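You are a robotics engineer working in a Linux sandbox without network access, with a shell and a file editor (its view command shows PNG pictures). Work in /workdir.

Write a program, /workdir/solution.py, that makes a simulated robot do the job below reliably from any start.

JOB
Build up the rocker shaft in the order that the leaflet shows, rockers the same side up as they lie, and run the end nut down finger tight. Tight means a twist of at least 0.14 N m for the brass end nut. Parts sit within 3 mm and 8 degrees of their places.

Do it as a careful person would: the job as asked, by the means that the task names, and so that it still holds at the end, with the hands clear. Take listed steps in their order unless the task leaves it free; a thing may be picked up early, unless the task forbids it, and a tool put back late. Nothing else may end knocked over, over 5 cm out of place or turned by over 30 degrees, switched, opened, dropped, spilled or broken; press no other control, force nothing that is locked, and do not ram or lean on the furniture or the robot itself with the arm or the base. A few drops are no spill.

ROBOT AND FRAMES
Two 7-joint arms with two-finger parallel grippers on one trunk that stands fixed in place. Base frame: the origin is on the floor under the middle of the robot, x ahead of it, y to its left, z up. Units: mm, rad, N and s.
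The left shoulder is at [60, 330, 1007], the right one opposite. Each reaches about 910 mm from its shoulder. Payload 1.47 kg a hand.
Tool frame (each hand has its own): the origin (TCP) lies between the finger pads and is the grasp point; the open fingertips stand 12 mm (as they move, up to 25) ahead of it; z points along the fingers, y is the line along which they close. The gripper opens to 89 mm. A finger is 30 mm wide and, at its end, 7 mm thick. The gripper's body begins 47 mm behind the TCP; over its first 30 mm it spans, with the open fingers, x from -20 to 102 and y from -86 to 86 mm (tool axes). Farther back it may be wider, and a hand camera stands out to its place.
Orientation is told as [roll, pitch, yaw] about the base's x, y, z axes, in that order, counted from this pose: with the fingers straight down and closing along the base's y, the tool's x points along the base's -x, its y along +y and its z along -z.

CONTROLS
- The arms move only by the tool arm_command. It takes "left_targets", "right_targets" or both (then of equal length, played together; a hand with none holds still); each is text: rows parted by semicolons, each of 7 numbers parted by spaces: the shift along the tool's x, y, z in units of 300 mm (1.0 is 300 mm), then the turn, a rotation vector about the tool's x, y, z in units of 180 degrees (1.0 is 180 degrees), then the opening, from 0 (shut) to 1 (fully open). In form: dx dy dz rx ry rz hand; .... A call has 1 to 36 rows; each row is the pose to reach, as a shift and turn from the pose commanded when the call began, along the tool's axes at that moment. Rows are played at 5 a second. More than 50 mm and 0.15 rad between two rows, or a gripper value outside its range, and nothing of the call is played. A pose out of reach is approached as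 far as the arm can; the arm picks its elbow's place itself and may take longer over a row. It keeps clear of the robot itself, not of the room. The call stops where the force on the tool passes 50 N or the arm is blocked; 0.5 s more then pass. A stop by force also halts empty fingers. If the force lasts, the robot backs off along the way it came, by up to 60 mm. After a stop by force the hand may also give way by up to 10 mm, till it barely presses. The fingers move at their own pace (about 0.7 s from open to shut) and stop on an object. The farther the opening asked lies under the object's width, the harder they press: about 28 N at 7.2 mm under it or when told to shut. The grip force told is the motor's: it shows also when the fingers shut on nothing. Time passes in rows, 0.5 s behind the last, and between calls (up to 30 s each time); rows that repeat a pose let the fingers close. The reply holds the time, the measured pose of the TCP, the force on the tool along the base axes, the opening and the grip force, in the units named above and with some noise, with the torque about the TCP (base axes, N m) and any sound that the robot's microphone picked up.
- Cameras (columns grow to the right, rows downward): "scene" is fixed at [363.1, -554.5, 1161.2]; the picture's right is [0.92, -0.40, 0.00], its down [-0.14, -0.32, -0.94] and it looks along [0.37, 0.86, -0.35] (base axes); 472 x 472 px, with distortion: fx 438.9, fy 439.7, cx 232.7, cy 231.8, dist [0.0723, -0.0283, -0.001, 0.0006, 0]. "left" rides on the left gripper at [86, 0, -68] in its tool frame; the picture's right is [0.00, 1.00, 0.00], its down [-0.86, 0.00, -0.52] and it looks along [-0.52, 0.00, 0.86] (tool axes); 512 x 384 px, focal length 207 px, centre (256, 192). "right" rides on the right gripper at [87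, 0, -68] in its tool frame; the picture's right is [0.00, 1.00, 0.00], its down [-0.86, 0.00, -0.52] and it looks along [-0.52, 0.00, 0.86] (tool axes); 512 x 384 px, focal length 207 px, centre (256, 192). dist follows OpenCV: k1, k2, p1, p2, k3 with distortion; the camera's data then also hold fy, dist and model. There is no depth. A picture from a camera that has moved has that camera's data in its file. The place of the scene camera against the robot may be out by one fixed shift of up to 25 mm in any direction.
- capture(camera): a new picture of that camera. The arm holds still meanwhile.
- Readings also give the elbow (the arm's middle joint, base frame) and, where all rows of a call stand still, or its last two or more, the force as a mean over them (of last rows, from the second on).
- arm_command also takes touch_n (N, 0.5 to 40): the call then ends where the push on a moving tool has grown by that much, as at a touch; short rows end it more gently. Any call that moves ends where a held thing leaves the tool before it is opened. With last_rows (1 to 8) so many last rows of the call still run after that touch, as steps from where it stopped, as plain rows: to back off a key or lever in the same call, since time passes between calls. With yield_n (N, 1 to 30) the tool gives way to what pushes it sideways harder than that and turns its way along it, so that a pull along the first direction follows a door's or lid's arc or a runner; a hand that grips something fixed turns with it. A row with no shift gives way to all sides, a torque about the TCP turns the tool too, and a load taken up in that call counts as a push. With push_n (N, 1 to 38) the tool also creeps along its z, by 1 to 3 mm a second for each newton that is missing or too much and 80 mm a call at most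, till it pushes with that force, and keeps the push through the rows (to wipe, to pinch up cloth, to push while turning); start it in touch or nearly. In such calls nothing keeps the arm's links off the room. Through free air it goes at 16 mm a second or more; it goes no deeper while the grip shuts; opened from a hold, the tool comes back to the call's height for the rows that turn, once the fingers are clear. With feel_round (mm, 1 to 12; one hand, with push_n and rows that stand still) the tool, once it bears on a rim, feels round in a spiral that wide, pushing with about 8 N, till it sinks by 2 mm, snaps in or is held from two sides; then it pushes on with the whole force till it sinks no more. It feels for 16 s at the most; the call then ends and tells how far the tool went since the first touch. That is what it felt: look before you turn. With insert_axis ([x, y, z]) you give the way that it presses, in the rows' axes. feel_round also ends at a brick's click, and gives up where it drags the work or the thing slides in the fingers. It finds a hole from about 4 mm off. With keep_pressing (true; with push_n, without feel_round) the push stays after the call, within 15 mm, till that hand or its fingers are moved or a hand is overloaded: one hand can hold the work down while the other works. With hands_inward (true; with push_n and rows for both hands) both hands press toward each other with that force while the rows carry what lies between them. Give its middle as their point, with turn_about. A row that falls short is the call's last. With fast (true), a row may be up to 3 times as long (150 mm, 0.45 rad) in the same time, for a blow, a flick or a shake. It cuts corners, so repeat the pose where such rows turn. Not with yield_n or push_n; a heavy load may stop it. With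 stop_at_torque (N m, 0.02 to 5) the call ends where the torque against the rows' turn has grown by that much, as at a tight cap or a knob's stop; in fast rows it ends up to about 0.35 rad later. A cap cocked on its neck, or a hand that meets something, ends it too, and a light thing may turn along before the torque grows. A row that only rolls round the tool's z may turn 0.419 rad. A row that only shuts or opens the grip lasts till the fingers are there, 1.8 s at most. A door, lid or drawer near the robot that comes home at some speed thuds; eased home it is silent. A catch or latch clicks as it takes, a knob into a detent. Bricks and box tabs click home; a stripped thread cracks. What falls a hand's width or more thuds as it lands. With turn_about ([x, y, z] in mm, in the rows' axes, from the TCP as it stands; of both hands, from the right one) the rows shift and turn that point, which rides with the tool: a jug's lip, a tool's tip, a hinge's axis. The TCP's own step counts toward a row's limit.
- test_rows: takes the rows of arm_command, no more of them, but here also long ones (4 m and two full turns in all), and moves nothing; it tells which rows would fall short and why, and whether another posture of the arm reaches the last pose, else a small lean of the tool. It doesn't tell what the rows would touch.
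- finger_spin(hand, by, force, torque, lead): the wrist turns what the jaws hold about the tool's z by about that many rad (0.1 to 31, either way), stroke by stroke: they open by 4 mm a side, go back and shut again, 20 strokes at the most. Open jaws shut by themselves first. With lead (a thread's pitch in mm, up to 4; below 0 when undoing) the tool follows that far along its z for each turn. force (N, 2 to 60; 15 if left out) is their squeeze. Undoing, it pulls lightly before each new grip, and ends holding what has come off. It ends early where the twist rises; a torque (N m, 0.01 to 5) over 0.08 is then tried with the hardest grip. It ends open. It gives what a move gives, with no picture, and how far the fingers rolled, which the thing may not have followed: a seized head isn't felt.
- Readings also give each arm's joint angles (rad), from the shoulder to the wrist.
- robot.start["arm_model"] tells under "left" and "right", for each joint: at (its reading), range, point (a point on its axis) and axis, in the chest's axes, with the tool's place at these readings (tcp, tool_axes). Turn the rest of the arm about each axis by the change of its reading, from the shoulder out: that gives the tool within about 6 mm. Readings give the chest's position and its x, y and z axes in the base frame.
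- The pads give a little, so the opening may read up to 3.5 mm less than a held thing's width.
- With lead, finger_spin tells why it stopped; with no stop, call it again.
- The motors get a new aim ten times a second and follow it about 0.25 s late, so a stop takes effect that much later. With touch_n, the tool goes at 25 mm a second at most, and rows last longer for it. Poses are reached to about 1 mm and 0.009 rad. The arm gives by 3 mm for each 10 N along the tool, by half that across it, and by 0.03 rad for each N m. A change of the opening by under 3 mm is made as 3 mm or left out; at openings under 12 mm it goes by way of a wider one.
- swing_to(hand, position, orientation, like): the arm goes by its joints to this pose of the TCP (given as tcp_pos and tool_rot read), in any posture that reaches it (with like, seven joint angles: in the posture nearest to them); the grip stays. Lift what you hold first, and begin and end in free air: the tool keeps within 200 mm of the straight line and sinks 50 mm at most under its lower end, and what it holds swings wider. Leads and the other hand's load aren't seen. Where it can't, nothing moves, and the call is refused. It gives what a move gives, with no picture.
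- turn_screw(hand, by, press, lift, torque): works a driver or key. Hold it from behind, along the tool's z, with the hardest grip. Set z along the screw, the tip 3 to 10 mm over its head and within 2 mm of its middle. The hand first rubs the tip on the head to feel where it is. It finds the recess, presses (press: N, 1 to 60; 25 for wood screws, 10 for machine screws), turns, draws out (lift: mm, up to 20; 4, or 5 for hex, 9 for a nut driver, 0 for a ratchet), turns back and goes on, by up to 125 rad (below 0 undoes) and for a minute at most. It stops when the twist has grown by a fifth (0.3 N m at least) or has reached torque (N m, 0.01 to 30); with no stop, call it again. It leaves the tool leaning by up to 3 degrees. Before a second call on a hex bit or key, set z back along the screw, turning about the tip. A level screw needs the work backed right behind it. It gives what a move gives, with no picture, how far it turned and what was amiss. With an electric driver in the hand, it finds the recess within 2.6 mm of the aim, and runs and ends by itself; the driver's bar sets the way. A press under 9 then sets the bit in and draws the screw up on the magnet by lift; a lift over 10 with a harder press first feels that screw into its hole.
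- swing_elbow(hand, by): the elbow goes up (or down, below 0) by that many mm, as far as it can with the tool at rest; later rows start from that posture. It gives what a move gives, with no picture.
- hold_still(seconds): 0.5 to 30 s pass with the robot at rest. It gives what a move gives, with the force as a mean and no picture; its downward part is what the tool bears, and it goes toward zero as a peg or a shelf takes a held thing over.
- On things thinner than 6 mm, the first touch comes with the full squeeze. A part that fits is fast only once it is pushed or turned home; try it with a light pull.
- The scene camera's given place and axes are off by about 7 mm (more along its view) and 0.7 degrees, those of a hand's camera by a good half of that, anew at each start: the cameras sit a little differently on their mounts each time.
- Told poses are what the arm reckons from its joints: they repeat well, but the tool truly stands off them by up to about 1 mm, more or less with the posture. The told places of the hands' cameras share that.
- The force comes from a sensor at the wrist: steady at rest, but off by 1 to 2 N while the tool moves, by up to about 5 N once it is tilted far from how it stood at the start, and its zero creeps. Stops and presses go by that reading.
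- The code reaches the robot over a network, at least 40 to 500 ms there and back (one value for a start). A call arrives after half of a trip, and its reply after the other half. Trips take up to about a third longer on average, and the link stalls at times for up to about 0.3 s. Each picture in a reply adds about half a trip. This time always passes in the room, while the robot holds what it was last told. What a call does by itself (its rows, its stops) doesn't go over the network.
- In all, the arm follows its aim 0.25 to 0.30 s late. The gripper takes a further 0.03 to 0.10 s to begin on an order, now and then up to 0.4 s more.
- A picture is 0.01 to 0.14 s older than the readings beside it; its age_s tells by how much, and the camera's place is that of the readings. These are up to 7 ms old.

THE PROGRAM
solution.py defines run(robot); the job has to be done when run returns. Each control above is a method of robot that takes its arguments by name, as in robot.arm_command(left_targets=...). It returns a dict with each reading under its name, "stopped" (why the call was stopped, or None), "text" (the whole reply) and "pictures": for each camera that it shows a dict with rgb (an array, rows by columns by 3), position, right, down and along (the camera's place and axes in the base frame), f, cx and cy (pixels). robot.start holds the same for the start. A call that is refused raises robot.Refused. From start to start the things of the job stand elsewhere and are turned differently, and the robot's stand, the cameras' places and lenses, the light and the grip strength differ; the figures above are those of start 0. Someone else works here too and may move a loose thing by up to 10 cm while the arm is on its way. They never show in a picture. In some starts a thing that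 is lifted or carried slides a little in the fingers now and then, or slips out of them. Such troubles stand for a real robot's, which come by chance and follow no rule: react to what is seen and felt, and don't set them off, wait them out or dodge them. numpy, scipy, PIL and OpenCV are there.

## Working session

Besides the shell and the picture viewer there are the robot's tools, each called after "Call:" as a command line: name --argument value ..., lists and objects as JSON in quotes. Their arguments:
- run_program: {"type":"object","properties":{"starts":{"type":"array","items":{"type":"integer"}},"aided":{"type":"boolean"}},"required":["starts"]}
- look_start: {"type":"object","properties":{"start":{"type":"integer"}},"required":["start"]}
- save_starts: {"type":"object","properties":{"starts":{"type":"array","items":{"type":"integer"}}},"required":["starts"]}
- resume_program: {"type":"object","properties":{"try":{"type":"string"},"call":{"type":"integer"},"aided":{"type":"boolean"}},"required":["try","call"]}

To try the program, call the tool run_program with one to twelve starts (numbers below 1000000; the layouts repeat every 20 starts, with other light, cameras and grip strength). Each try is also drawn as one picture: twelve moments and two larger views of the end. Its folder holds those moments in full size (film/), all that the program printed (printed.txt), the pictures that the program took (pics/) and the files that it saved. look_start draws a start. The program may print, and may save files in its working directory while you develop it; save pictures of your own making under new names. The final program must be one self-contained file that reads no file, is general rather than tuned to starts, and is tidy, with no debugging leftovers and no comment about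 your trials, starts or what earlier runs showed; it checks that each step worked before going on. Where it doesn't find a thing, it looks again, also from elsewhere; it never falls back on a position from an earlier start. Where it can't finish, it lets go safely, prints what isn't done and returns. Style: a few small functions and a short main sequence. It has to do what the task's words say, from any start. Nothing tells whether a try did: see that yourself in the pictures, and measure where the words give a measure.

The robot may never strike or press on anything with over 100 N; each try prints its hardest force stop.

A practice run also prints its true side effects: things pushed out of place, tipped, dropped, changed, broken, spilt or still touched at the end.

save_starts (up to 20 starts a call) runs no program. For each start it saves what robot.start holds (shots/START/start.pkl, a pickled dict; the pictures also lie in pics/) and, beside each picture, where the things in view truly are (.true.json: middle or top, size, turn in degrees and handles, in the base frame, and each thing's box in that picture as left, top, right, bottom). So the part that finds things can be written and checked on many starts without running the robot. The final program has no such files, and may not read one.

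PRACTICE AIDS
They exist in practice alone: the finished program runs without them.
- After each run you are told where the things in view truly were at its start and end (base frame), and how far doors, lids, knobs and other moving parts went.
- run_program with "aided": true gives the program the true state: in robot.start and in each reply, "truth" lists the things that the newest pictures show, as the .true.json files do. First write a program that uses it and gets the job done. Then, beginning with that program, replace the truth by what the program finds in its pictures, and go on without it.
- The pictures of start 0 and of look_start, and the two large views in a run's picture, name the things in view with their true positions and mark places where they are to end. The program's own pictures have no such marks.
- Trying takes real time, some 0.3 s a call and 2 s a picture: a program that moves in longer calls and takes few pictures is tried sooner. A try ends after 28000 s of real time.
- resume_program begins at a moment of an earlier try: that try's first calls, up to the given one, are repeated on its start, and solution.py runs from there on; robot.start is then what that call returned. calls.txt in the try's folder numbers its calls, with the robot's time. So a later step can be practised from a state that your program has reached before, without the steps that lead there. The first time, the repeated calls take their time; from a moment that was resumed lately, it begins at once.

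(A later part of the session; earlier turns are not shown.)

```bash
cd /workdir; cat src/e_steps.py
```

```text
# ---------------------------------------------------------------- looking round

def park(bench, hand):
    """Draws a hand back in front of its shoulder."""
    if np.linalg.norm(hand.pos - hand.home) > 20:
        travel(bench, hand, hand.rest)


def go(bench, hand, joints):
    """Brings one arm to a posture with the other one out of its way."""
    for other in bench.hands:
        if other is not hand:
            park(bench, other)
    travel(bench, hand, joints)


def find_work(hands):
    """Looks ahead with both hands till the stand and its board are found."""
    for inward, lean in ((40, 30), (10, 30), (60, 10), (20, 0), (40, 20)):
        for hand in hands:
            hand.swing(hand.posture(hand.home, -inward * hand.outward, lean))
        views = [hand.look() for hand in hands]
        stand = find_stand(views)
        board = stand and find_board(views, stand)
        if board:
            bench = Bench(hands, stand, board)
            with suppress(Trouble):
                measure_stand(bench)
                return bench
            withdraw(bench)
    raise Trouble("the stand was not found")


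def follow_stand(bench, view):
    """Takes note where the view shows that the stand has been moved; tells whether it has."""
    old = bench.stand
    here = best_fit([view], [old], (2, 2, 0, 1))
    for new in search(view, "stand", grid_round(old.pos, 200, 4)):
        turn = wrap(new.heading - old.heading, 90)
        if new.score > 1.15 * here.score and (new.distance(old) > 9 or abs(turn) > 4):
            bench.stand, bench.measured = replace(new, heading=old.heading + turn), False
    return bench.stand is not old


def survey(bench, hand, lookout):
    """Looks over the hand's side of the board from one of three places."""
    lookouts = [(-75, 240, 248), (-140, 200, 240), (-100, 320, 200)]
    joints = [hand.posture(bench.board.at(x, y * hand.outward, z), bench.board.heading - 90 * hand.outward, 5)
              for x, y, z in np.roll(lookouts, -lookout, 0)]
    go(bench, hand, next((found for found in joints if found is not None), None))
    hand.open(hand.FULL_OPENING)
    view = hand.look()
    follow_stand(bench, view)
    bench.seen = ([part for part in bench.seen if bench.side_of(part) is not hand]
                  + [part for part in find_parts(view, bench) if bench.side_of(part) is hand])


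def look_for(bench, name, attempt):
    """Looks where the parts of a sort were; while one is lacking, on both sides and from elsewhere."""
    for lookout in range(attempt, attempt + 3):
        sides = bench.hands if bench.lacks(name) else [bench.side_of(part) for part in bench.loose(name)]
        for hand in bench.hands:
            if hand in sides:
                survey(bench, hand, lookout)
        if not bench.lacks(name):
            return


def look_down_on(bench, grip, seat):
    """Goes over a seat, the open fingers on both sides of the shaft, and takes a picture."""
    hand = grip.hand
    go(bench, hand, seat and gate_to(bench, grip, seat))
    hand.open(grip.width + 20)
    pos, axes = grip.pose(seat)
    caution = {} if bench.measured else {"touch_n": 6}
    hand.move(pos + HOVER * UP, axes, **caution)
    return hand.look()


def back_off(hand):
    """Draws the hand away from the shaft."""
    back = hand.axes[:, 0] * [1, 1, 0]
    hand.move(hand.pos + 100 * back / np.linalg.norm(back))


def look_at_shaft(bench, grip, name):
    """A picture from over the seat that a part of this kind would take next."""
    view = look_down_on(bench, grip, seat_for(bench, grip, name))
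    back_off(grip.hand)
    return view


def measure_stand(bench):
    """Sets the stand's place and heading right, at first also its height, from a look with each hand."""
    free, fits = np.array([1, 1, not bench.fitted]), []
    guesses = [replace(bench.stand, pos=bench.stand.pos + shift)
               for shift in np.unique(free * list(product((-9, 0, 9), repeat=3)), axis=0)]
    for hand in bench.hands:
        view = look_at_shaft(bench, Grip(hand, 0, (0, 0), 60, LEAN), "collar")
        view.hide(bench.column())
        fits.append(best_fit([view], guesses, (*2.5 * free, 1.5)))
    places = np.array([fit.pos for fit in fits])
    if min(fit.score for fit in fits) < bench.stand.kind.match or np.ptp(places, 0).max() > 14:
        raise Trouble("the stand is not where it was")
    pos = places.mean(0)
    bench.measured = np.linalg.norm(pos - bench.stand.pos) < 8
    bench.stand, bench.aims = Thing("stand", pos, np.mean([fit.heading for fit in fits])), {}
    bench.board = replace(bench.board, pos=np.r_[bench.board.pos[:2], pos[2]])


def take_aim(bench, grip, name):
    """Looks at the shaft just as the hand looks at a loose part, so that its errors cancel."""
    top = read_seat(look_at_shaft(bench, grip, name), bench, bench.top())
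    if top is None:
        bench.measured = False
        raise Trouble("the shaft is not where it was")
    bench.aims[grip.hand, grip.lean] = (top.pos - bench.stand.pos) * [1, 1, 0]


# ---------------------------------------------------------------- taking parts

def let_go(hand, width):
    hand.grip = None
    hand.open(width)
    hand.move(hand.pos + HOVER * UP)


def close_on(grip, part, to=0.0):
    """Comes down round a part and shuts the fingers; tells whether nothing was felt in the way."""
    hand = grip.hand
    pos, axes = grip.pose(part)
    hand.open(grip.width + grip.play)
    hand.move(pos + 35 * UP, axes)
    for _ in range(2):
        if hand.move(pos, axes, step=4, touch_n=5) or hand.pos[2] < pos[2] + (3 if grip.carries else 7):
            hand.open(to)
            miss = hand.pos - pos
            ahead = miss @ toward(part.heading + grip.heading)
            hand.grip = replace(grip, slack=(grip.slack[0] + ahead, grip.slack[1] + miss[2]))
            hand.load = part
            return True
    return False


def look_closely(bench, part, grip, hover):
    """Brings the open hand over a loose part; returns the part as it is seen from there."""
    go(bench, grip.hand, hover)
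    grip.hand.open(grip.width + grip.play)
    found = locate(grip.hand.look(), bench, part)
    bench.forget(part)
    if found is None:
        raise Trouble(f"the {part.name} is not where it was")
    bench.seen.append(found)
    return found


def pick_up(bench, part, grip):
    """Takes a loose part and lifts it, drawing it out from under the stack first where it lies close."""
    hand, gap = grip.hand, part.distance(bench.stand)
    if not close_on(grip, part) or not hand.holds_true():
        bench.misses.append((part, grip))
        let_go(hand, grip.width + grip.play)
        raise Trouble(f"the {part.sort} did not come between the fingers")
    bench.forget(part)
    bench.misses.clear()
    if gap < NEAR:
        hand.move(hand.pos + (part.pos - bench.stand.pos) * [1, 1, 0] * (NEAR / gap - 1) + 5 * UP, touch_n=8)
    hand.move(hand.pos + HOVER * UP)
    hand.check_hold()


def lay_down(bench, hand):
    """Sets the held part down on a clear place of the board or, failing that, right below the hand."""
    grip, low = hand.grip, np.r_[hand.pos[:2], bench.board.pos[2]]
    with suppress(Trouble):
        place, hover = free_place(bench, grip, hand.load, hand.joints) or (None, None)
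        travel(bench, hand, hover)
        low, axes = grip.tipped.pose(place)
        hand.move(low + 45 * UP, axes)
        bench.seen.append(place)
    hand.move(low, step=3, touch_n=4)
    let_go(hand, max(hand.width, grip.width) + grip.play)


def empty_hands(bench):
    for hand in bench.hands:
        if hand.grip and hand.width > 4:
            lay_down(bench, hand)
        elif hand.grip:
            hand.grip = None
            hand.open(45)


def withdraw(bench):
    empty_hands(bench)
    for hand in bench.hands:
        with suppress(Trouble):
            park(bench, hand)


def fetch(bench, name, attempt):
    """Picks up a part of this sort, ready for the shaft; returns the hand that holds it."""
    look_for(bench, name, attempt)
    for looks in range(8):
        if not bench.measured:
            measure_stand(bench)
        part, grip, hover = choose(bench, name)
        if grip.carries and (grip.hand, grip.lean) not in bench.aims:
            take_aim(bench, grip, name)
        found = look_closely(bench, part, grip, hover)
        if found.name != part.name or found.distance(part) > 10 or abs(found.heading - part.heading) > 12:
            if grip.carries or looks < 3:
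                continue
            found = part
        if grip.hover(found, bench.relief(found), hover) is not None:
            pick_up(bench, found, grip)
            if grip.carries:
                return grip.hand
            lay_down(bench, grip.hand)
            if grip.tips:
                look_for(bench, name, attempt)
    raise Trouble(f"the {name} lies awkwardly")


# ---------------------------------------------------------------- fitting parts

def bring_over_shaft(bench, hand):
    """Holds the part just over the shaft's end; returns its seat as this hand sees it."""
    grip = replace(hand.grip, slack=(0, 0))
    seat = seat_for(bench, grip, hand.load.name)
    travel(bench, hand, seat and gate_to(bench, grip, seat))
    hand.check_hold()
    if follow_stand(bench, hand.look()):
        raise Trouble("the stand has been moved")
    seat = replace(seat, pos=seat.pos + bench.aims[hand, grip.lean])
    hand.move(*hand.grip.pose(bench.over_shaft(seat)))
    return seat


def slide_on(bench, hand, seat):
    """Feels the held part onto the shaft and carries it down; tells whether it got to its seat."""
    def level():
        return hand.pos[2] - low[2] + bottom

    def sink(to, **options):
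        hand.move(np.r_[aim, low[2] + to - bottom], axes, **options)

    low, axes = hand.grip.pose(seat)
    aim, bottom = low[:2], seat.pos[2] - bench.stand.pos[2]
    for radius in (4, 6, 8):
        if hand.holds() and level() > SHOULDER - 6:
            sink(max(bottom, SHOULDER - 16), step=2.5, touch_n=3)
        if hand.holds() and level() > SHOULDER - 6:
            hand.feel_down(radius)
            aim = hand.pos[:2]
    for _ in range(3):
        if hand.holds() and bottom + 1.5 < level() <= SHOULDER - 6:
            sink(bottom + 0.5, step=6, touch_n=8)
    return level() < min(bottom + 8, SHOULDER - 9)


def lift_off(bench, hand, seat):
    """Draws the held part back up and off the shaft; tells whether it came."""
    pos, axes = hand.grip.pose(bench.over_shaft(seat))
    for _ in range(3):
        if hand.holds() and hand.move(np.r_[hand.pos[:2], pos[2] + 8], axes, step=6, touch_n=8):
            back_off(hand)
            return True
    return False


def release(grip, part):
    """Lets go of a part on the shaft and draws back; returns a picture from over it."""
    hand = grip.hand
    hand.grip = None
    hand.open(grip.width + 14)
    pos, axes = grip.pose(part)
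    if hand.pos[2] > pos[2] + HOVER:
        hand.move(pos + HOVER * UP, axes, step=6, touch_n=6)
    else:
        hand.move(np.r_[hand.pos[:2], pos[2] + HOVER], axes)
    view = hand.look()
    back_off(hand)
    return view


def straighten(bench, top, under=None):
    """Turns the top part, or the one under it, toward its heading.

    Returns the two as they sit then; None for the top one if its seat is felt to be bare.
    """
    grip = turning_grip(bench, under or top, covered=bool(under))
    if grip is None:
        return top, under
    hand = grip.hand
    top = read_seat(look_down_on(bench, grip, under or top), bench, top, within=0) or top
    part = under.in_line_with(top) if under else top
    bare = close_on(grip, part, to=grip.width - 9) and hand.width < grip.width - 6 and not under
    if hand.holds_true():
        part = righted(bench, part)
        pos, axes = hand.grip.pose(part)
        hand.move(pos + 0.5 * UP, axes)
        top = top if under else part
    seen, under = read_stack(release(grip, part), bench, top)
    return None if bare else seen or top, under


def true_up(bench, top, under):
    """Sets the newly fitted part straight, and the one under it; tells whether both sit right then."""
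    for _ in range(8):
        if top and abs(misturn(bench, under)) > 5:
            top, under = straighten(bench, top, under)
        elif abs(misturn(bench, top)) > 4:
            top, under = straighten(bench, top)
    if not top:
        raise Trouble("the part fell beside the shaft")
    return max(abs(misturn(bench, top)), abs(misturn(bench, under))) < 8


def fit_part(bench, hand):
    """Puts the held part on the shaft, turned as the leaflet shows; tells whether it sits straight."""
    grip, name = hand.grip, hand.load.name
    seat = bring_over_shaft(bench, hand)
    carried = slide_on(bench, hand, seat)
    if not carried and lift_off(bench, hand, seat):
        del bench.aims[hand, LEAN]
        raise Trouble(f"the {name} did not go down the shaft")
    top, under = read_stack(release(grip, seat), bench, seat)
    if carried and top:
        bench.aims[hand, LEAN] += (top.pos - seat.pos) / 2
    else:
        top, under = straighten(bench, top or seat)
    return true_up(bench, top, under)


def run_down(hand, seat):
    """Sets the held nut on the thread and turns it down; tells whether it has come up tight."""
    low, axes = hand.grip.pose(seat)
    hand.move(low + 4 * UP, axes, step=1.5, touch_n=3)
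    rise = hand.pos[2] - low[2]
    for _ in range(8):
        if hand.width < hand.grip.width - 3 or rise > SHAFT_TOP - SHOULDER + 2.3:
            break
        rolled, tight = hand.screw(10)
        rise -= THREAD_PITCH * rolled / (2 * np.pi)
        if tight:
            return rise < 4
        hand.move(low + max(rise, 0.5) * UP)
    return False


def fit_nut(bench, hand):
    """Runs the held nut down tight; tells whether the rocker under it still sits straight."""
    grip = hand.grip
    seat = bring_over_shaft(bench, hand)
    tight = run_down(hand, seat)
    if not tight:
        hand.open(0)
        if lift_off(bench, hand, seat):
            raise Trouble("the nut did not take the thread")
    top, under = read_stack(release(grip, seat), bench, seat)
    if not tight:
        raise Trouble("the nut is not tight on the shaft")
    return true_up(bench, top or seat, under)


def add_part(bench, name):
    """Fetches the next part and fits it, trying anew where that goes wrong."""
    fit = fit_nut if name == "nut" else fit_part
    for attempt in range(12):
        try:
            straight = fit(bench, fetch(bench, name, attempt))
            break
        except Trouble as trouble:
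            print(f"{trouble}; trying again")
            bench.mishaps.add(name)
            empty_hands(bench)
    else:
        raise Trouble(f"the {name} could not be fitted")
    bench.fitted.append(name)
    if not straight:
        raise Trouble(f"the {name} or the part under it does not sit straight")


def run(robot):
    bench = None
    try:
        bench = find_work([Hand(robot, side) for side in ("left", "right")])
        for name in ORDER:
            add_part(bench, name)
        print("The rocker shaft is built up and its nut is tight.")
    except (Trouble, robot.Refused) as trouble:
        left = ORDER[len(bench.fitted):] if bench else ORDER
        print(f"Not done: {trouble}. Still to be fitted: {', '.join(left) or 'nothing'}.")
    if bench:
        withdraw(bench)
```

```bash
cd /workdir; cat src/c_see.py src/c2_find.py
```

```text
# ---------------------------------------------------------------- seeing

class View:
    """A picture of a hand's camera, with the camera's place set right."""

    def __init__(self, picture, hand):
        self.hand = hand
        self.eye = hand.pos + hand.axes @ hand.mount
        self.axes = np.c_[picture["right"], picture["down"], picture["along"]]
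        self.focal, self.centre = picture["f"], np.array([picture["cx"], picture["cy"]]) - 0.5
        self.rgb = gaussian_filter(picture["rgb"].astype(np.float32), (0.6, 0.6, 0))
        self.logs = np.log(self.rgb + 6)
        self.free = np.ones(self.rgb.shape[:2], np.float32)
        self.hide(hand.pos + np.array(list(product(*box))) @ hand.axes.T
                  for box in hand_boxes(hand.width)[:8])

    def project(self, points):
        local = (points - self.eye) @ self.axes
        return self.centre + self.focal * local[..., :2] / np.maximum(local[..., 2:], 1)

    def hide(self, solids):
        for solid in solids:
            hull = cv2.convexHull(self.project(solid.reshape(-1, 3)).round().astype(np.int32))
            cv2.fillConvexPoly(self.free, hull, 0)
            cv2.polylines(self.free, [hull], True, 0, 3)

    def learn_wood(self, middle):
        """Takes the board's colour from round the stand's plate; tells whether that is in sight."""
        pixels = self.project(middle + np.vstack([disc(r, 0, 0, corners=60)[0] for r in (100, 115, 130)]))
        logs = sample(self.logs, pixels)[sample(self.free, pixels) > 0.9]
        if len(logs) > 40:
            self.hand.wood = np.median(logs, 0)
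            self.__dict__.pop("colours", None)
        return len(logs) > 40

    @cached_property
    def colours(self):
        """For the colours of each kind of thing, how surely each pixel has one of them."""
        tint = self.logs - self.hand.wood
        tint[..., ::2] -= tint[..., 1:2]
        odds = {colour: (1 + (((tint[..., [0, 2, 1]] - mean) / spread) ** 2).sum(2) / 4) ** -3
                for colour, (mean, spread) in COLOURS.items()}
        total = sum(odds.values()) + 0.002
        return {kind.colours: np.float32(sum(odds[colour] for colour in kind.colours.split()) / total)
                for kind in KINDS.values()}


def sample(image, pixels):
    flat = pixels.reshape(-1, pixels.shape[-2], 2).astype(np.float32)
    values = cv2.remap(image, flat, None, cv2.INTER_LINEAR)
    return values.reshape(pixels.shape[:-1] + image.shape[2:])


def outline(view, solids):
    """Points on the unhidden outline of some prisms, and the outward ways in the picture."""
    points, ways, hulls = [], [], []
    for solid in solids:
        corners = solid.reshape(-1, 3)
        hull = corners[cv2.convexHull(view.project(corners).astype(np.float32), returnPoints=False)[:, 0]]
        pixels = view.project(hull)
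        sides = np.roll(pixels, -1, 0) - pixels
        lengths = np.linalg.norm(sides, axis=1) + 1e-9
        outward = sides[:, ::-1] * [1, -1] / lengths[:, None]
        along = np.interp(np.arange(0, lengths.sum() - 0.1, max(1.0, lengths.sum() / 150)),
                          np.r_[0, lengths.cumsum()], np.arange(len(hull) + 1))
        side, share = along.astype(int), along[:, None] % 1
        points.append(hull[side] * (1 - share) + np.roll(hull, -1, 0)[side] * share)
        ways.append(outward[side])
        hulls.append((outward, (pixels * outward).sum(1)))
    points, ways = np.vstack(points), np.vstack(ways)
    pixels = view.project(points)
    keep = sample(view.free, pixels) > 0.9
    for outward, offsets in hulls:
        keep &= ((pixels + 0.7 * ways) @ outward.T > offsets).any(1)
    return points[keep], ways[keep]


def colour_step(view, thing, pixels, ways):
    """How much more of the thing's colour there is inside the outline than outside."""
    image = view.colours[thing.kind.colours]
    return sum(sample(image, pixels - gap * ways) - sample(image, pixels + gap * ways)
               for gap in (1.0, 2.5)) / 2


def edge_step(view, thing, pixels, ways):
    """How sharply the picture changes across the outline."""
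    change = sample(view.rgb, pixels - 0.7 * ways) - sample(view.rgb, pixels + 0.7 * ways)
    return np.sqrt(np.linalg.norm(change, axis=-1) + 2)


def settle(views, thing, measure, steps, rounds):
    """Shifts and turns a thing by ever smaller steps to where its outline fits the views best."""
    steps = np.array(steps, float) * [1, 1, 1, thing.kind.period > 0]
    grid = np.array(list(product(*[(0, -1, 1, -2, 2) if step else (0,) for step in steps])))
    for moves in (grid * steps / 2 ** halvings for halvings in range(rounds)):
        turns = Rotation.from_euler("z", moves[:, 3:], degrees=True).as_matrix().transpose(0, 2, 1)
        scores = np.zeros(len(moves))
        for view in views:
            points, ways = outline(view, thing.solids(shown=True))
            if len(points) > 12:
                moved = (points - thing.pos) @ turns + thing.pos + moves[:, None, :3]
                scores += measure(view, thing, view.project(moved), ways).mean(1) / len(views)
        best = moves[scores.argmax()]
        thing = Thing(thing.name, thing.pos + best[:3], thing.heading + best[3], scores.max())
    return thing


def score(view, thing, measure=colour_step):
    """How well a thing fits a view just as it stands."""
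    return settle([view], thing, measure, (0, 0, 0, 0), 1).score


def calibrate(picture, hand):
    """The camera's true place on the hand, from the edges of the open fingers."""
    half = hand.width / 2
    edges = [((-14.53, half, -18), (-14.53, half, 7), (-1, -1, 0)),  # two ends and the way out
             ((-11, half, 11.75), (11, half, 11.75), (0, -1, 1)),
             ((16.43, half + 6.35, -3), (16.43, half + 6.35, 8), (1, 1, 0))]
    view, points, ways = View(picture, hand), [], []
    for edge in np.array([np.multiply(edge, (1, side, 1)) for edge in edges for side in (1, -1)]):
        line = hand.pos + np.linspace(edge[0], edge[1], 12) @ hand.axes.T
        ends = view.project(np.array([line[0], line[-1], line[0] + hand.axes @ edge[2]]))
        way = (ends[1] - ends[0])[::-1] * [1, -1]
        points.append(line)
        ways += [way * np.sign(way @ (ends[2] - ends[0])) / np.linalg.norm(way)] * len(line)
    points, ways, grey = np.vstack(points), np.array(ways), view.rgb.mean(2)
    dark = np.median(sample(grey, view.project(points) - 7 * ways))
    shift = np.zeros(3)
    for reach, step, gap, ceiling in ((14, 1.25, 1.5, dark + 35), (5, 0.3, 0.8, 255), (4, 0.08, 0.8, 255)):
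        shifts = shift + step * np.array(list(product(range(-reach, reach + 1), repeat=3)))
        pixels, image = view.project(points - (shifts @ hand.axes.T)[:, None]), np.minimum(grey, ceiling)
        rise = sample(image, pixels + gap * ways) - sample(image, pixels - gap * ways)
        shift = shifts[np.sqrt(np.maximum(rise, 0) + 4).sum(1).argmax()]
    return hand.mount + shift


def best_fit(views, guesses, steps=(2, 2, 0, 4)):
    """The guess that fits the thing's colour best, set onto the edges in the views."""
    rough = max((settle(views, guess, colour_step, steps, 3) for guess in guesses),
                key=lambda thing: thing.score)
    fine = settle(views, rough, edge_step, np.multiply(steps, 0.4), 4)
    return settle(views, fine, colour_step, (0, 0, 0, 0), 1)


@lru_cache
def templates(name, cell):
    """For each heading, weights that are high on a thing's footprint and low round it."""
    found = {}
    for heading in range(0, int(KINDS[name].period) or 1, 15):
        mask = np.zeros((57, 57), np.uint8)
        for solid in Thing(name, np.zeros(3), heading).solids(shown=True):
            cv2.fillConvexPoly(mask, footprint(solid / cell + 28), 1)
        ring = cv2.dilate(mask, np.ones((9, 9))) - cv2.dilate(mask, np.ones((3, 3)))
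        cv2.circle(mask, (28, 28), 7 // cell, 0, -1)
        found[heading] = np.float32(mask / mask.sum() - ring / ring.sum())
    return found


def grid_round(middle, reach, cell):
    ticks = np.arange(-reach, reach + 1, cell)
    return middle + np.dstack(np.meshgrid(ticks, ticks, 0.0))


def search(view, name, spots, count=1, allowed=True):
    """Things of a kind on a square grid of spots, from the likeliest few places."""
    kind, cell = KINDS[name], spots[0, 1, 0] - spots[0, 0, 0]
    pixels = view.project(spots + (kind.shown or kind.solids)[0][..., 2].mean() * UP)
    colour, weights = sample(view.colours[kind.colours], pixels), templates(name, round(cell))
    scores = np.array([cv2.filter2D(colour, -1, image) for image in weights.values()])
    best, found = scores.max(0) * sample(view.free, pixels) * allowed, []
    while len(found) < count and best.max() > 0.15:
        row, column = np.unravel_index(best.argmax(), best.shape)
        cv2.circle(best, (int(column), int(row)), 11, 0, -1)
        heading = list(weights)[scores[:, row, column].argmax()]
        guesses = [Thing(name, spots[row, column], heading + turn) for turn in {0, kind.period / 2}]
        found.append(best_fit([view], guesses, (cell, cell, 0, 4)))
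    return [thing for thing in found if thing.score > kind.match]


def red_patches(view):
    """The ways from the camera to the larger patches that are red against the picture's mean colour."""
    tint = view.logs - np.log(view.rgb[view.free > 0].mean(0) + 6)
    red = (tint[..., 0] - tint[..., 1:].max(2) > 0.28) & (view.free > 0)
    red = cv2.morphologyEx(red.astype(np.uint8), cv2.MORPH_CLOSE, np.ones((7, 7)))
    stats, middles = cv2.connectedComponentsWithStats(red)[2:]
    rays = [view.axes @ np.r_[middle - view.centre, view.focal]
            for middle in middles[1:][stats[1:, cv2.CC_STAT_AREA] > 150]]
    return [ray / np.linalg.norm(ray) for ray in rays]


def red_places(views):
    """The places within reach where two views both show something red."""
    for rays in product(*map(red_patches, views)):
        ranges = np.linalg.lstsq(np.c_[rays[0], -rays[1]], views[1].eye - views[0].eye, rcond=None)[0]
        a, b = (view.eye + ray * length for view, ray, length in zip(views, rays, ranges))
        if np.linalg.norm(a - b) < 40 and 150 < min(ranges) and max(ranges) < 1100:
            yield (a + b) / 2


def find_stand(views):
    """The stand, whose red plate has to fit both views; the label on the plate tells its heading."""
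    def label_brightness(stand):
        label = np.array([stand.at(x, y, PLATE_TOP) for x in (-58, -52) for y in range(-30, 31, 5)])
        return sum(sample(view.logs, view.project(label)).mean() for view in views)

    stands = []
    for place in red_places(views):
        if all(view.learn_wood(place) for view in views):
            guesses = [Thing("stand", place, heading) for heading in range(0, 90, 15)]
            stand = best_fit(views, guesses, (2, 2, 2, 4))
            stands.append(replace(stand, score=min(score(view, stand) for view in views)))
    stand = max(stands, key=lambda thing: thing.score, default=None)
    if stand and stand.score > 0.2 and all(view.learn_wood(stand.pos) for view in views):
        stand = max(map(stand.turned, (0, 90, 180, 270)), key=label_brightness)
        return replace(stand, heading=wrap(stand.heading))
    return None


def find_board(views, stand):
    """The board under the stand, its x axis pointing away from the robot."""
    boards = [board for view in views for board in search(view, "board", grid_round(stand.pos, 600, 15))]
    if not boards:
        return None
    rough = max(boards, key=lambda board: board.score)
    guesses = [replace(rough, pos=rough.at(0, y, 0)) for y in range(-72, 73, 24)]
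    board = best_fit(views, guesses, (4, 4, 0, 0.5))
    return replace(board, heading=wrap(board.heading, 180))


def find_parts(view, bench):
    """The loose parts on and round the board."""
    view.hide(bench.column())
    spots = bench.ground(grid_round(bench.board.pos, 440, 2))
    ahead = (spots - bench.board.pos) @ toward(bench.board.heading)
    return [part for name in bench.expected()
            for part in search(view, name, spots, 8, (ahead > -225) & (ahead < 190))]


def locate(view, bench, part):
    """A part as a close view shows it; None if it is not about where it was, or is something else."""
    names = [name for name in bench.expected() if KINDS[name].colours == part.kind.colours]
    spots = grid_round(part.pos, 10, 10).reshape(-1, 3)
    fits = [best_fit([view], [Thing(name, spot, part.heading + turn) for spot in spots])
            for name in names for turn in {0, KINDS[name].period / 2}]
    best = max(fits, key=lambda fit: fit.score * score(view, fit, edge_step))
    if best.sort != part.sort or best.score < best.kind.match:
        return None
    turn = wrap(best.heading - part.heading, best.kind.period) if best.kind.period else 0.0
    return replace(best, heading=part.heading + turn)


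def read_seat(view, bench, seat, within=60, play=1.5):
    """The part as it sits at this seat on the shaft, turned by so much at most; None if it is not there."""
    rest = bench.stand.pos[2] + SHAFT_TOP - seat.pos[2]
    if rest > seat.kind.height:
        view.hide([seat.pos + disc(9, seat.kind.height, rest)])
    turns = range(-within, within + 1, 15) if seat.kind.period else [0]
    part = best_fit([view], [seat.turned(turn) for turn in turns], (play, play, 0, 4))
    return part if part.score > 0.8 * seat.kind.match else None


def read_stack(view, bench, seat):
    """The part at this seat and the rocker or pedestal close under it; None for what is not seen."""
    top = cover = read_seat(view, bench, seat)
    for part in reversed(bench.stack() if top else []):
        view.hide(cover.solids())
        cover = part.in_line_with(top)
        if part.aligned and seat.pos[2] - part.pos[2] < 35:
            return top, read_seat(view, bench, cover, within=30, play=0.6)
    return top, None
```

```bash
cd /workdir; cat src/d_plan.py; cat dev/summ.py dev/v5.py dev/v6.py dev/w2.py dev/show.py dev/ed.py
```

```text
# ---------------------------------------------------------------- planning

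class Relief:
    """How high things stand over each spot of the bench, with a margin that is wider for tall ones."""
    SPAN = 700

    def __init__(self, board, things, margin):
        self.corner = board.pos[:2] - self.SPAN
        leaflet = board.pos + block(190, 600, -600, 600, 0, 270) @ spin(board.heading).T
        solids = [leaflet] + [solid for thing in [board, *things] for solid in thing.solids()]
        tops = np.full((2 * self.SPAN,) * 2, board.pos[2] - BOARD_THICKNESS, np.float32)
        for solid in sorted(solids, key=lambda solid: solid[..., 2].max()):
            cv2.fillConvexPoly(tops, footprint(solid - [*self.corner, 0]), float(solid[..., 2].max()))
        narrow, wide = (cv2.getStructuringElement(cv2.MORPH_ELLIPSE, (2 * by + 1,) * 2)
                        for by in (margin, margin + 5))
        tall = np.where(tops > board.pos[2] + 35, tops, tops.min())
        self.tops = np.maximum(cv2.dilate(tops, narrow), cv2.dilate(tall, wide))

    def under(self, points):
        cells = np.clip(np.round(points[..., :2] - self.corner), 0, 2 * self.SPAN - 1).astype(int)
        return self.tops[cells[..., 1], cells[..., 0]]

    def clearance(self, points):
        """How far the points stay above everything, at the least."""
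        return (points[:, 2] - self.under(points)).min()


class Bench:
    """What is known of the work: the stand, its board, the parts on the shaft and the loose ones."""

    def __init__(self, hands, stand, board):
        self.hands, self.stand, self.board = hands, stand, board
        self.fitted, self.seen = [], []
        self.mishaps = set()  # the sorts of parts with which something has gone wrong
        self.misses = []  # the parts and grips where the fingers took no hold
        self.measured = False  # whether the stand's place is known from close by
        self.aims = {}  # for a hand and its lean: where it sees the shaft, from the stand's middle

    def seat(self, name, index=None):
        """Where a part is to sit; by default on top of those that are fitted."""
        level = FIRST_SEAT + sum(KINDS[below].height for below in self.fitted[:index])
        return Thing(name, self.stand.at(0, 0, SHOULDER if name == "nut" else level), self.stand.heading)

    def expected(self):
        """The kinds to look for: the parts, after a mishap also as they may have fallen."""
        return [name for name in KINDS if name in ORDER or name.split(",")[0] in self.mishaps]

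    def loose(self, sort=None):
        """The parts that were seen lying about, no more of a sort than are still to be fitted."""
        left, parts = Counter(ORDER[len(self.fitted):]), []
        # The nut would pass for a spring on its side, so such springs are counted last.
        for part in sorted(self.seen, key=lambda it: (it.name == "spring, on its side", -it.score)):
            if left[part.sort] > 0 and all(part.distance(other) > 22 for other in parts):
                left[part.sort] -= 1
                parts.append(part)
        return sorted((part for part in parts if sort in (None, part.sort)), key=lambda part: part.pos[0])

    def lacks(self, sort):
        return len(self.loose(sort)) < ORDER[len(self.fitted):].count(sort)

    def missed(self, part):
        """The grips that took no hold of the part where it lies."""
        return [grip for other, grip in self.misses if other.distance(part) < 15]

    def forget(self, part):
        self.seen = [other for other in self.seen if other.distance(part) > 22]

    def over_shaft(self, seat):
        return replace(seat, pos=np.r_[seat.pos[:2], self.stand.pos[2] + SHAFT_TOP + HEADROOM])

    def stack(self):
        return [self.seat(name, index) for index, name in enumerate(self.fitted)]

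    def top(self):
        return self.stack()[-1] if self.fitted else Thing("foot", self.stand.at(0, 0, FIRST_SEAT - 1))

    def column(self):
        """The solids of the shaft and of all that is on it."""
        return self.stand.solids()[1:] + [solid for part in self.stack() for solid in part.solids()]

    def relief(self, without=None, margin=2):
        others = [part for part in self.loose() if not without or part.distance(without) > 22]
        return Relief(self.board, [self.stand, *self.stack(), *others], margin)

    def ground(self, spots):
        """The spots, set down on the bench, the board or the stand's plate."""
        tops = np.minimum(Relief(self.board, [self.stand], 0).under(spots), self.stand.pos[2] + PLATE_TOP)
        return np.concatenate([spots[..., :2], tops[..., None]], -1)

    def side_of(self, thing):
        """The hand on whose side of the stand a thing lies."""
        return self.hands[int((thing.pos - self.stand.pos) @ toward(self.board.heading + 90) < 0)]


def arm_points(hand, joints, width):
    """Points on the outside of the hand and the forearm in a posture."""
    pos, axes, points, _ = hand.chain.forward(joints)
    spine = np.vstack([np.linspace(points[3], points[4], 25), np.linspace(points[4], points[6], 8)])
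    ring = disc(55, -50, 0, corners=20)[0] * [[[1, 1, 0.4]], [[0.6, 0.6, 1]]]
    forearm = (spine[:, None] + ring.reshape(-1, 3)).reshape(-1, 3)
    return np.vstack([pos + hand_points(round(width)) @ axes.T, forearm])


@dataclass(frozen=True)
class Grip:
    """How a hand holds a part."""
    hand: Hand
    heading: float  # of the hand, less that of the part
    point: tuple
    width: float
    lean: float
    play: float = 14.0  # between the open fingers and the part
    slack: tuple = (0.0, 0.0)  # how far ahead of its best place and above it the hand closes
    carries: bool = True  # onto the shaft, rather than only to a better place
    tips: bool = False  # the part over on its way, by leaning the other way when it sets it down

    @property
    def tipped(self):
        return replace(self, lean=-self.lean) if self.tips else self

    def pose(self, part):
        """The TCP and the tool's axes, the hand ending just over the part's underside."""
        heading = part.heading + self.heading
        axes = tool_axes(heading, self.lean)
        over = 1.5 - (hand_points(self.width) @ axes[2]).min() + self.slack[1]
        ahead = 7.0 * self.lean / LEAN - self.slack[0]
        return part.at(*self.point, over) - ahead * toward(heading), axes

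    def awkwardness(self, part):
        return abs(wrap(part.heading + self.heading + 55 * self.hand.outward))

    def hover(self, part, relief, like):
        """The posture from which the hand comes down round the part; None where it cannot."""
        pos, axes = self.pose(part)
        for width in (self.width + self.play, self.width):
            if relief.clearance(pos + hand_points(width) @ axes.T) < 0.5:
                return None
        for joints in sorted(self.hand.chain.postures(pos, axes), key=lambda it: abs(it - like).max()):
            if relief.clearance(arm_points(self.hand, joints, self.width)) > -1:
                above = self.hand.chain.solve(pos + HOVER * UP, axes, joints)
                if above is not None:
                    return above
        return None


def grips(bench, part, leans, plays=(14, 8), spare=False):
    """The ways to hold a part, the easier first."""
    choice = part.kind.grips + (part.kind.spare_grips if spare else ())
    found = [Grip(hand, *grip, lean, play) for hand, grip, lean, play
             in product(bench.hands, choice, leans, plays)]
    return sorted(found, key=lambda grip: (grip.hand is not bench.side_of(part), -grip.play,
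                                           grip.awkwardness(part)))


def gate_to(bench, grip, seat):
    """The posture beside the shaft's end from which a grip gets to a seat; None if there is none."""
    chain = grip.hand.chain
    pos, axes = grip.pose(bench.over_shaft(seat))
    back = (chain.points[0] - pos if grip.lean == 0 else -axes[:, 2]) * [1, 1, 0]
    for joints in chain.postures(pos, axes):
        gate = chain.solve(pos + 110 * back / np.linalg.norm(back), axes, joints)
        if gate is not None and chain.solve(*grip.pose(seat), joints) is not None:
            return gate
    return None


def seat_for(bench, grip, name):
    """The next seat, turned to suit the hand where the part is round; None if it is out of reach."""
    seats = [bench.seat(name)]
    if KINDS[name].period < 360:
        seats = [replace(seats[0], heading=-grip.hand.outward * way - grip.heading) for way in (60, 30, 120)]
    return next((seat for seat in seats if gate_to(bench, grip, seat) is not None), None)


def carrying_grip(bench, part, relief):
    """A grip that takes the part from where it lies onto the shaft, and its posture over the part."""
    for grip in grips(bench, part, [0 if part.name == "nut" else LEAN]):
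        if grip.hover(part, relief, grip.hand.rest) is not None:
            seat = seat_for(bench, grip, part.name)
            if seat:
                return grip, grip.hover(part, relief, gate_to(bench, grip, seat))
    return None


def first_to_move(bench, part, relief, options):
    """The first of these grips that can bring the part to a free place, and its posture over the part."""
    missed = [grip.heading for grip in bench.missed(part)]
    for grip in sorted(options, key=lambda grip: missed.count(grip.heading)):
        grip = replace(grip, carries=False)
        hover = grip.hover(part, relief, grip.hand.rest)
        if hover is not None and free_place(bench, grip, part, hover):
            return grip, hover
    return None


def working_grip(bench, part, relief):
    """A grip that brings the part on: onto the shaft or, where it has fallen over, toward upright."""
    if not part.fallen:
        return carrying_grip(bench, part, relief)
    options = [replace(grip, tips=True) for grip in grips(bench, part, [LEAN])]
    return first_to_move(bench, part, relief, options)


def shifting_grip(bench, part, relief):
    """A grip that only moves the part from an awkward place to a better one."""
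    slacks = (0, 0), (-4, 0), (0, 5), (-8, 0), (-4, 5), (0, 10)
    options = [replace(grip, slack=slack) for slack in slacks
               for grip in grips(bench, part, (20, 0, LEAN), spare=True)]
    return first_to_move(bench, part, relief, options)


def misturn(bench, part):
    """By how much a part on the shaft has yet to be turned."""
    return wrap(bench.stand.heading - part.heading) if part and part.aligned else 0.0


def righted(bench, part):
    """The part after one turn of the hand toward its heading."""
    return part.turned(np.clip(misturn(bench, part), -40, 40))


def turning_grip(bench, part, covered):
    """A grip that can turn a part on the shaft, askew if need be; a wide one where another part covers it."""
    for skew, grip in product((0, 12, -12), grips(bench, part, [LEAN], [14], spare=True)):
        grip = replace(grip, heading=grip.heading + skew)
        suits = grip.width > 40 if covered else not grip.point[1]
        if suits and all(gate_to(bench, grip, it) is not None for it in (part, righted(bench, part))):
            return grip
    return None


def free_place(bench, grip, part, like):
    """A clear place to which a grip can bring a part, and its posture there; None if there is none."""
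    relief, roomy = bench.relief(part, margin=5), bench.relief(part, margin=20)
    spots = [bench.board.at(x, y, 0) for x in (-115, -80, -45, -10) for y in range(-280, 281, 20)]
    spots.sort(key=lambda spot: np.linalg.norm(spot - part.pos))
    turns = [0, 30, -30, 60, -60]
    if grip.tips:
        turns = [grip.hand.outward * way - grip.heading for way in (70, 105, 140)]
    for spot, turn in product(spots, turns):
        place = Thing(part.name, spot, bench.stand.heading + turn)
        corners = np.vstack([solid.reshape(-1, 3) for solid in place.solids()])
        if roomy.under(corners).max() < spot[2] + 1:
            hover = grip.tipped.hover(place, relief, like)
            if hover is not None and (grip.tips or working_grip(bench, place, relief)):
                return place, hover
    return None


def choose(bench, name):
    """A loose part of this sort, a grip for it and the posture over it."""
    def rank(option):
        part, planner = option
        can_wait = not part.fallen and part.distance(bench.stand) > NEAR
        return can_wait, (planner is shifting_grip) != bool(bench.missed(part))

    for part, planner in sorted(product(bench.loose(name), (working_grip, shifting_grip)), key=rank):
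        if plan := planner(bench, part, bench.relief(part)):
            return part, *plan
    raise Trouble(f"no {name} was found within reach")


def travel(bench, hand, goal):
    """Swings the arm to a posture, by a detour nearer the robot where something is in the way."""
    def clear(route, relief):
        for joints in np.vstack([np.linspace(a, b, 30) for a, b in zip([hand.joints] + route, route)]):
            points = arm_points(hand, joints, hand.width)
            if hand.grip:
                points = np.vstack([points, hand.chain.forward(joints)[0] + disc(38, -32, 0)[0]])
            if relief.clearance(points) < 5:
                return False
        return True

    def detours(joints):
        pos, axes = hand.chain.forward(joints)[:2]
        found = [hand.chain.solve(np.array([pos[0] - by, pos[1], bench.stand.pos[2] + 305]), axes, joints)
                 for by in ((0, 80, 170) if hand.grip else (40, 200))]
        if not hand.grip:
            found.append(np.r_[hand.rest[:4], joints[4:]])
        return [[]] + [[way] for way in found if way is not None and abs(way[2]) < 1.0]

    def length(route):
        return np.linalg.norm(np.diff([hand.joints] + route, axis=0), axis=1).sum() + len(route)

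    if goal is None:
        raise Trouble(f"the {hand.side} arm cannot reach far enough")
    routes = sorted((out + back + [goal] for out in detours(hand.joints) for back in detours(goal)), key=length)
    reliefs = (bench.relief(margin=margin) for margin in (15, 2))
    free = (route for relief in reliefs for route in routes if clear(route, relief))
    if not any(all(map(hand.swing, route)) for route in islice(free, 4)):
        raise Trouble(f"the {hand.side} arm found no free way")


import sys,re
for run in sys.argv[1:]:
    L=open(run+'/printed.txt').read().split('\n'); out=[]; n=0
    for l in L:
        m=re.match(r'   #(\d+)',l)
        if m:
            n=int(m[1])
            if 'feel_down' in l: out.append('F')
            if 'REFUSED' in l: out.append('R')
            if 'left the tool' in l: out.append('\n    #%d LOST %s'%(n,l.split()[2][-40:]+' '+re.search(r'p\[.*?\]',l)[0]))
            continue
        l=re.sub(r'np.float64|array','',l); l=re.sub(r'(\d\.\d)\d+',r'\1',l); l=re.sub(r' +',' ',l).strip()
        if l.startswith('FOUND') and ',' in l.split('[')[0]: out.append('\n    #%d %s |'%(n,l[:100])); continue
        if not l or l.startswith('STATE spoilt') or l.startswith('SEEN') or l.startswith('FOUND') or l.startswith('File') or l.startswith('~') or l.startswith('^'): continue
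        if l.startswith('SEATED'):
            m=re.search(r'\]\), \(?(-?[\d.e-]+)\)?,.*\) (-?[\d.e-]+)',l); out.append('%s:%.0f/%.0f'%(l.split()[1][:3],-float(m[1]),-float(m[2])) if m else l)
        elif l.startswith('AIM') or l.startswith('STAND'): pass
        elif l.startswith('SPIN'): out.append('spin'+(re.search(r'rolled[^|]*',l) or [''])[0][6:70])
        else: out.append('\n    #%d %s |'%(n,l[:230]))
    print(run,' '.join(out))
# truth timeline of stacked parts' yaw
exec(open('dev/vis.py').read())
for run in sorted(sum((glob.glob(a) for a in sys.argv[1:]),[])):
    prev={}; out=[]
    for e in entries(run):
        for t in e['truth'] or []:
            if t['name'][:3] in('bla','blu','all') and np.hypot(t['centre'][0]-685,t['centre'][1]-160)<14 and t['centre'][2]<1000:
                k=round(t['centre'][2]/6); k=min(prev,key=lambda z:abs(z-t['centre'][2])) if any(abs(z-t['centre'][2])<4 for z in prev) else t['centre'][2]
                y=t['yaw']+90
                if k in prev and abs(prev[k]-y)>=2: out.append('%s@%d %d>%d #%d %s'%(t['name'][:3],k,prev[k],y,e['n'],e['who'].split('>')[-1]))
                elif k not in prev and abs(y)>=3: out.append('%s@%d first %d #%d'%(t['name'][:3],k,y,e['n']))
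                prev[k]=y
    print(run[-11:],out)
exec(open('dev/vis.py').read())
run=sys.argv[1]; ns=eval(sys.argv[2]); names=sys.argv[3].split(',')
for e in entries(run):
    if ns[0]<=e['n']<=ns[1]:
        print(e['n'],e['who'][-25:],e['side'][0],e['read'][e['side']+'_tcp_pos'],[(t['name'][:5],[int(c) for c in t['centre']],int(t['yaw']),t['tilt']) for t in e['truth'] if t['name'][:3] in names and (len(sys.argv)<5 or t['centre'][2]>float(sys.argv[4]))])
import pickle,glob,sys,numpy as np
rows=[]
for run in sorted(sum((glob.glob(a) for a in sys.argv[1:]),[])):
    txt=open(run+'/printed.txt').read()
    if 'is built up' not in txt: print(run,'NOT DONE'); continue
    L=pickle.load(open(run+'/log.pkl','rb')); T={}
    for e in L[-6:]:
        for t in e['truth'] or []:
            if t['centre'][2]>780 and abs(t['centre'][0]-685)<20 and abs(t['centre'][1]-160)<20: T[(t['name'][:3],round(t['centre'][2]/10))]=t
    s=[t for k,t in T.items() if k[0]=='roc']; y0=s[0]['yaw'] if s else -90
    r={k:(t['yaw']-y0,t['tilt']) for k,t in sorted(T.items(),key=lambda it:it[0][1]) if k[0] in('bla','blu','all')}
    print(run[5:].ljust(12),' '.join('%5.1f'%v[0] for v in r.values()),'| tilt %.1f'%max(t['tilt'] for t in T.values()),'| stand',s and (s[0]['centre'][:2],y0))
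exec(open('dev/u3.py').read().split("if __name__")[0])
# usage: run n1 n2 ...  : pictures with colour maps
ims=[]
for spec in sys.argv[1:]:
    run,ns=spec.split(':'); hands,L=load('runs/'+run); set_wood(hands,L)
    for n in ns.split(','):
        e=min(L,key=lambda e:abs(e['n']-int(n.rstrip('c')))); v=view_of(hands,e)
        T=[Thing(*t) for k,t in e['things'].items()]
        print(run,e['n'],e['who'],[(t.name,t.pos,round(t.heading)) for t in T],[(t['name'][:5],t['centre'],t['yaw'],t['tilt']) for t in e['truth'] or [] if t['tilt']>3 and 'leaf' not in t['name']])
        ims.append(draw(v,T,1))
        if n.endswith('c'): ims.append(paint(v))
sheet(ims,min(4,len(ims)),'v/a.png')
def sub(f,a,b):
    f='/workdir/src/'+f; s=open(f).read(); assert s.count(a)==1,(f,a,s.count(a)); open(f,'w').write(s.replace(a,b))
def between(f,a,b,new):
    f='/workdir/src/'+f; s=open(f).read(); i=s.index(a); j=s.index(b,i+1) if b else len(s); open(f,'w').write(s[:i]+new+s[j:])
```

```bash
cd /workdir; ls runs/026_start41; python dev/summ.py runs/026_start41 | cut -c1-200 | uniq -f1 | tail -70
```

```text
calls.txt
film
film.png
log.pkl
pics
printed.txt
solution.py
start.pkl
runs/026_start41 
    #37 the black rocker did not come between the fingers; trying again | F bla:-0/-0 F ped:-0/-2 F blu:-1/-0 spr:-0/-0 
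    #135 LOST add_part>add_part>bring_over_shaft p[649.2, 257.4, 1056.2] SEATED black rocker None 0.0 
    #152 STRAIGHTENED black rocker 0.0 0.0 | 
    #152 the part fell beside the shaft; trying again | F 
    #173 the black rocker did not go down the shaft; trying again | F bla:-2/-0 F ped:-3/-2 F blu:-1/-1 F spr:-0/-1 F bla:-4/-0 
    #300 STRAIGHTENED black rocker -1.0 0.0 | 
    #311 LOST add_part>add_part>fetch>pick_up p[787.4, 309.6, 866.1] 
    #311 the pedestal slipped in the fingers; trying again | F ped:-0/-1 
    #361 LOST add_part>add_part>fetch>pick_up p[763.2, -112.1, 861.4] 
    #361 the blue rocker slipped in the fingers; trying again | F blu:-0/3 F col:-0/-1 
    #419 SPOILT -17.3 | spin 5.2 False SEATED nut None 0.0 
    #448 the nut is not tight on the shaft; trying again | R R R 
    #475 the left arm found no free way; trying again | 
    #506 Not done: the nut could not be fitted. Still to be fitted: nut. | 
    #506 end t 1021.6 |
```

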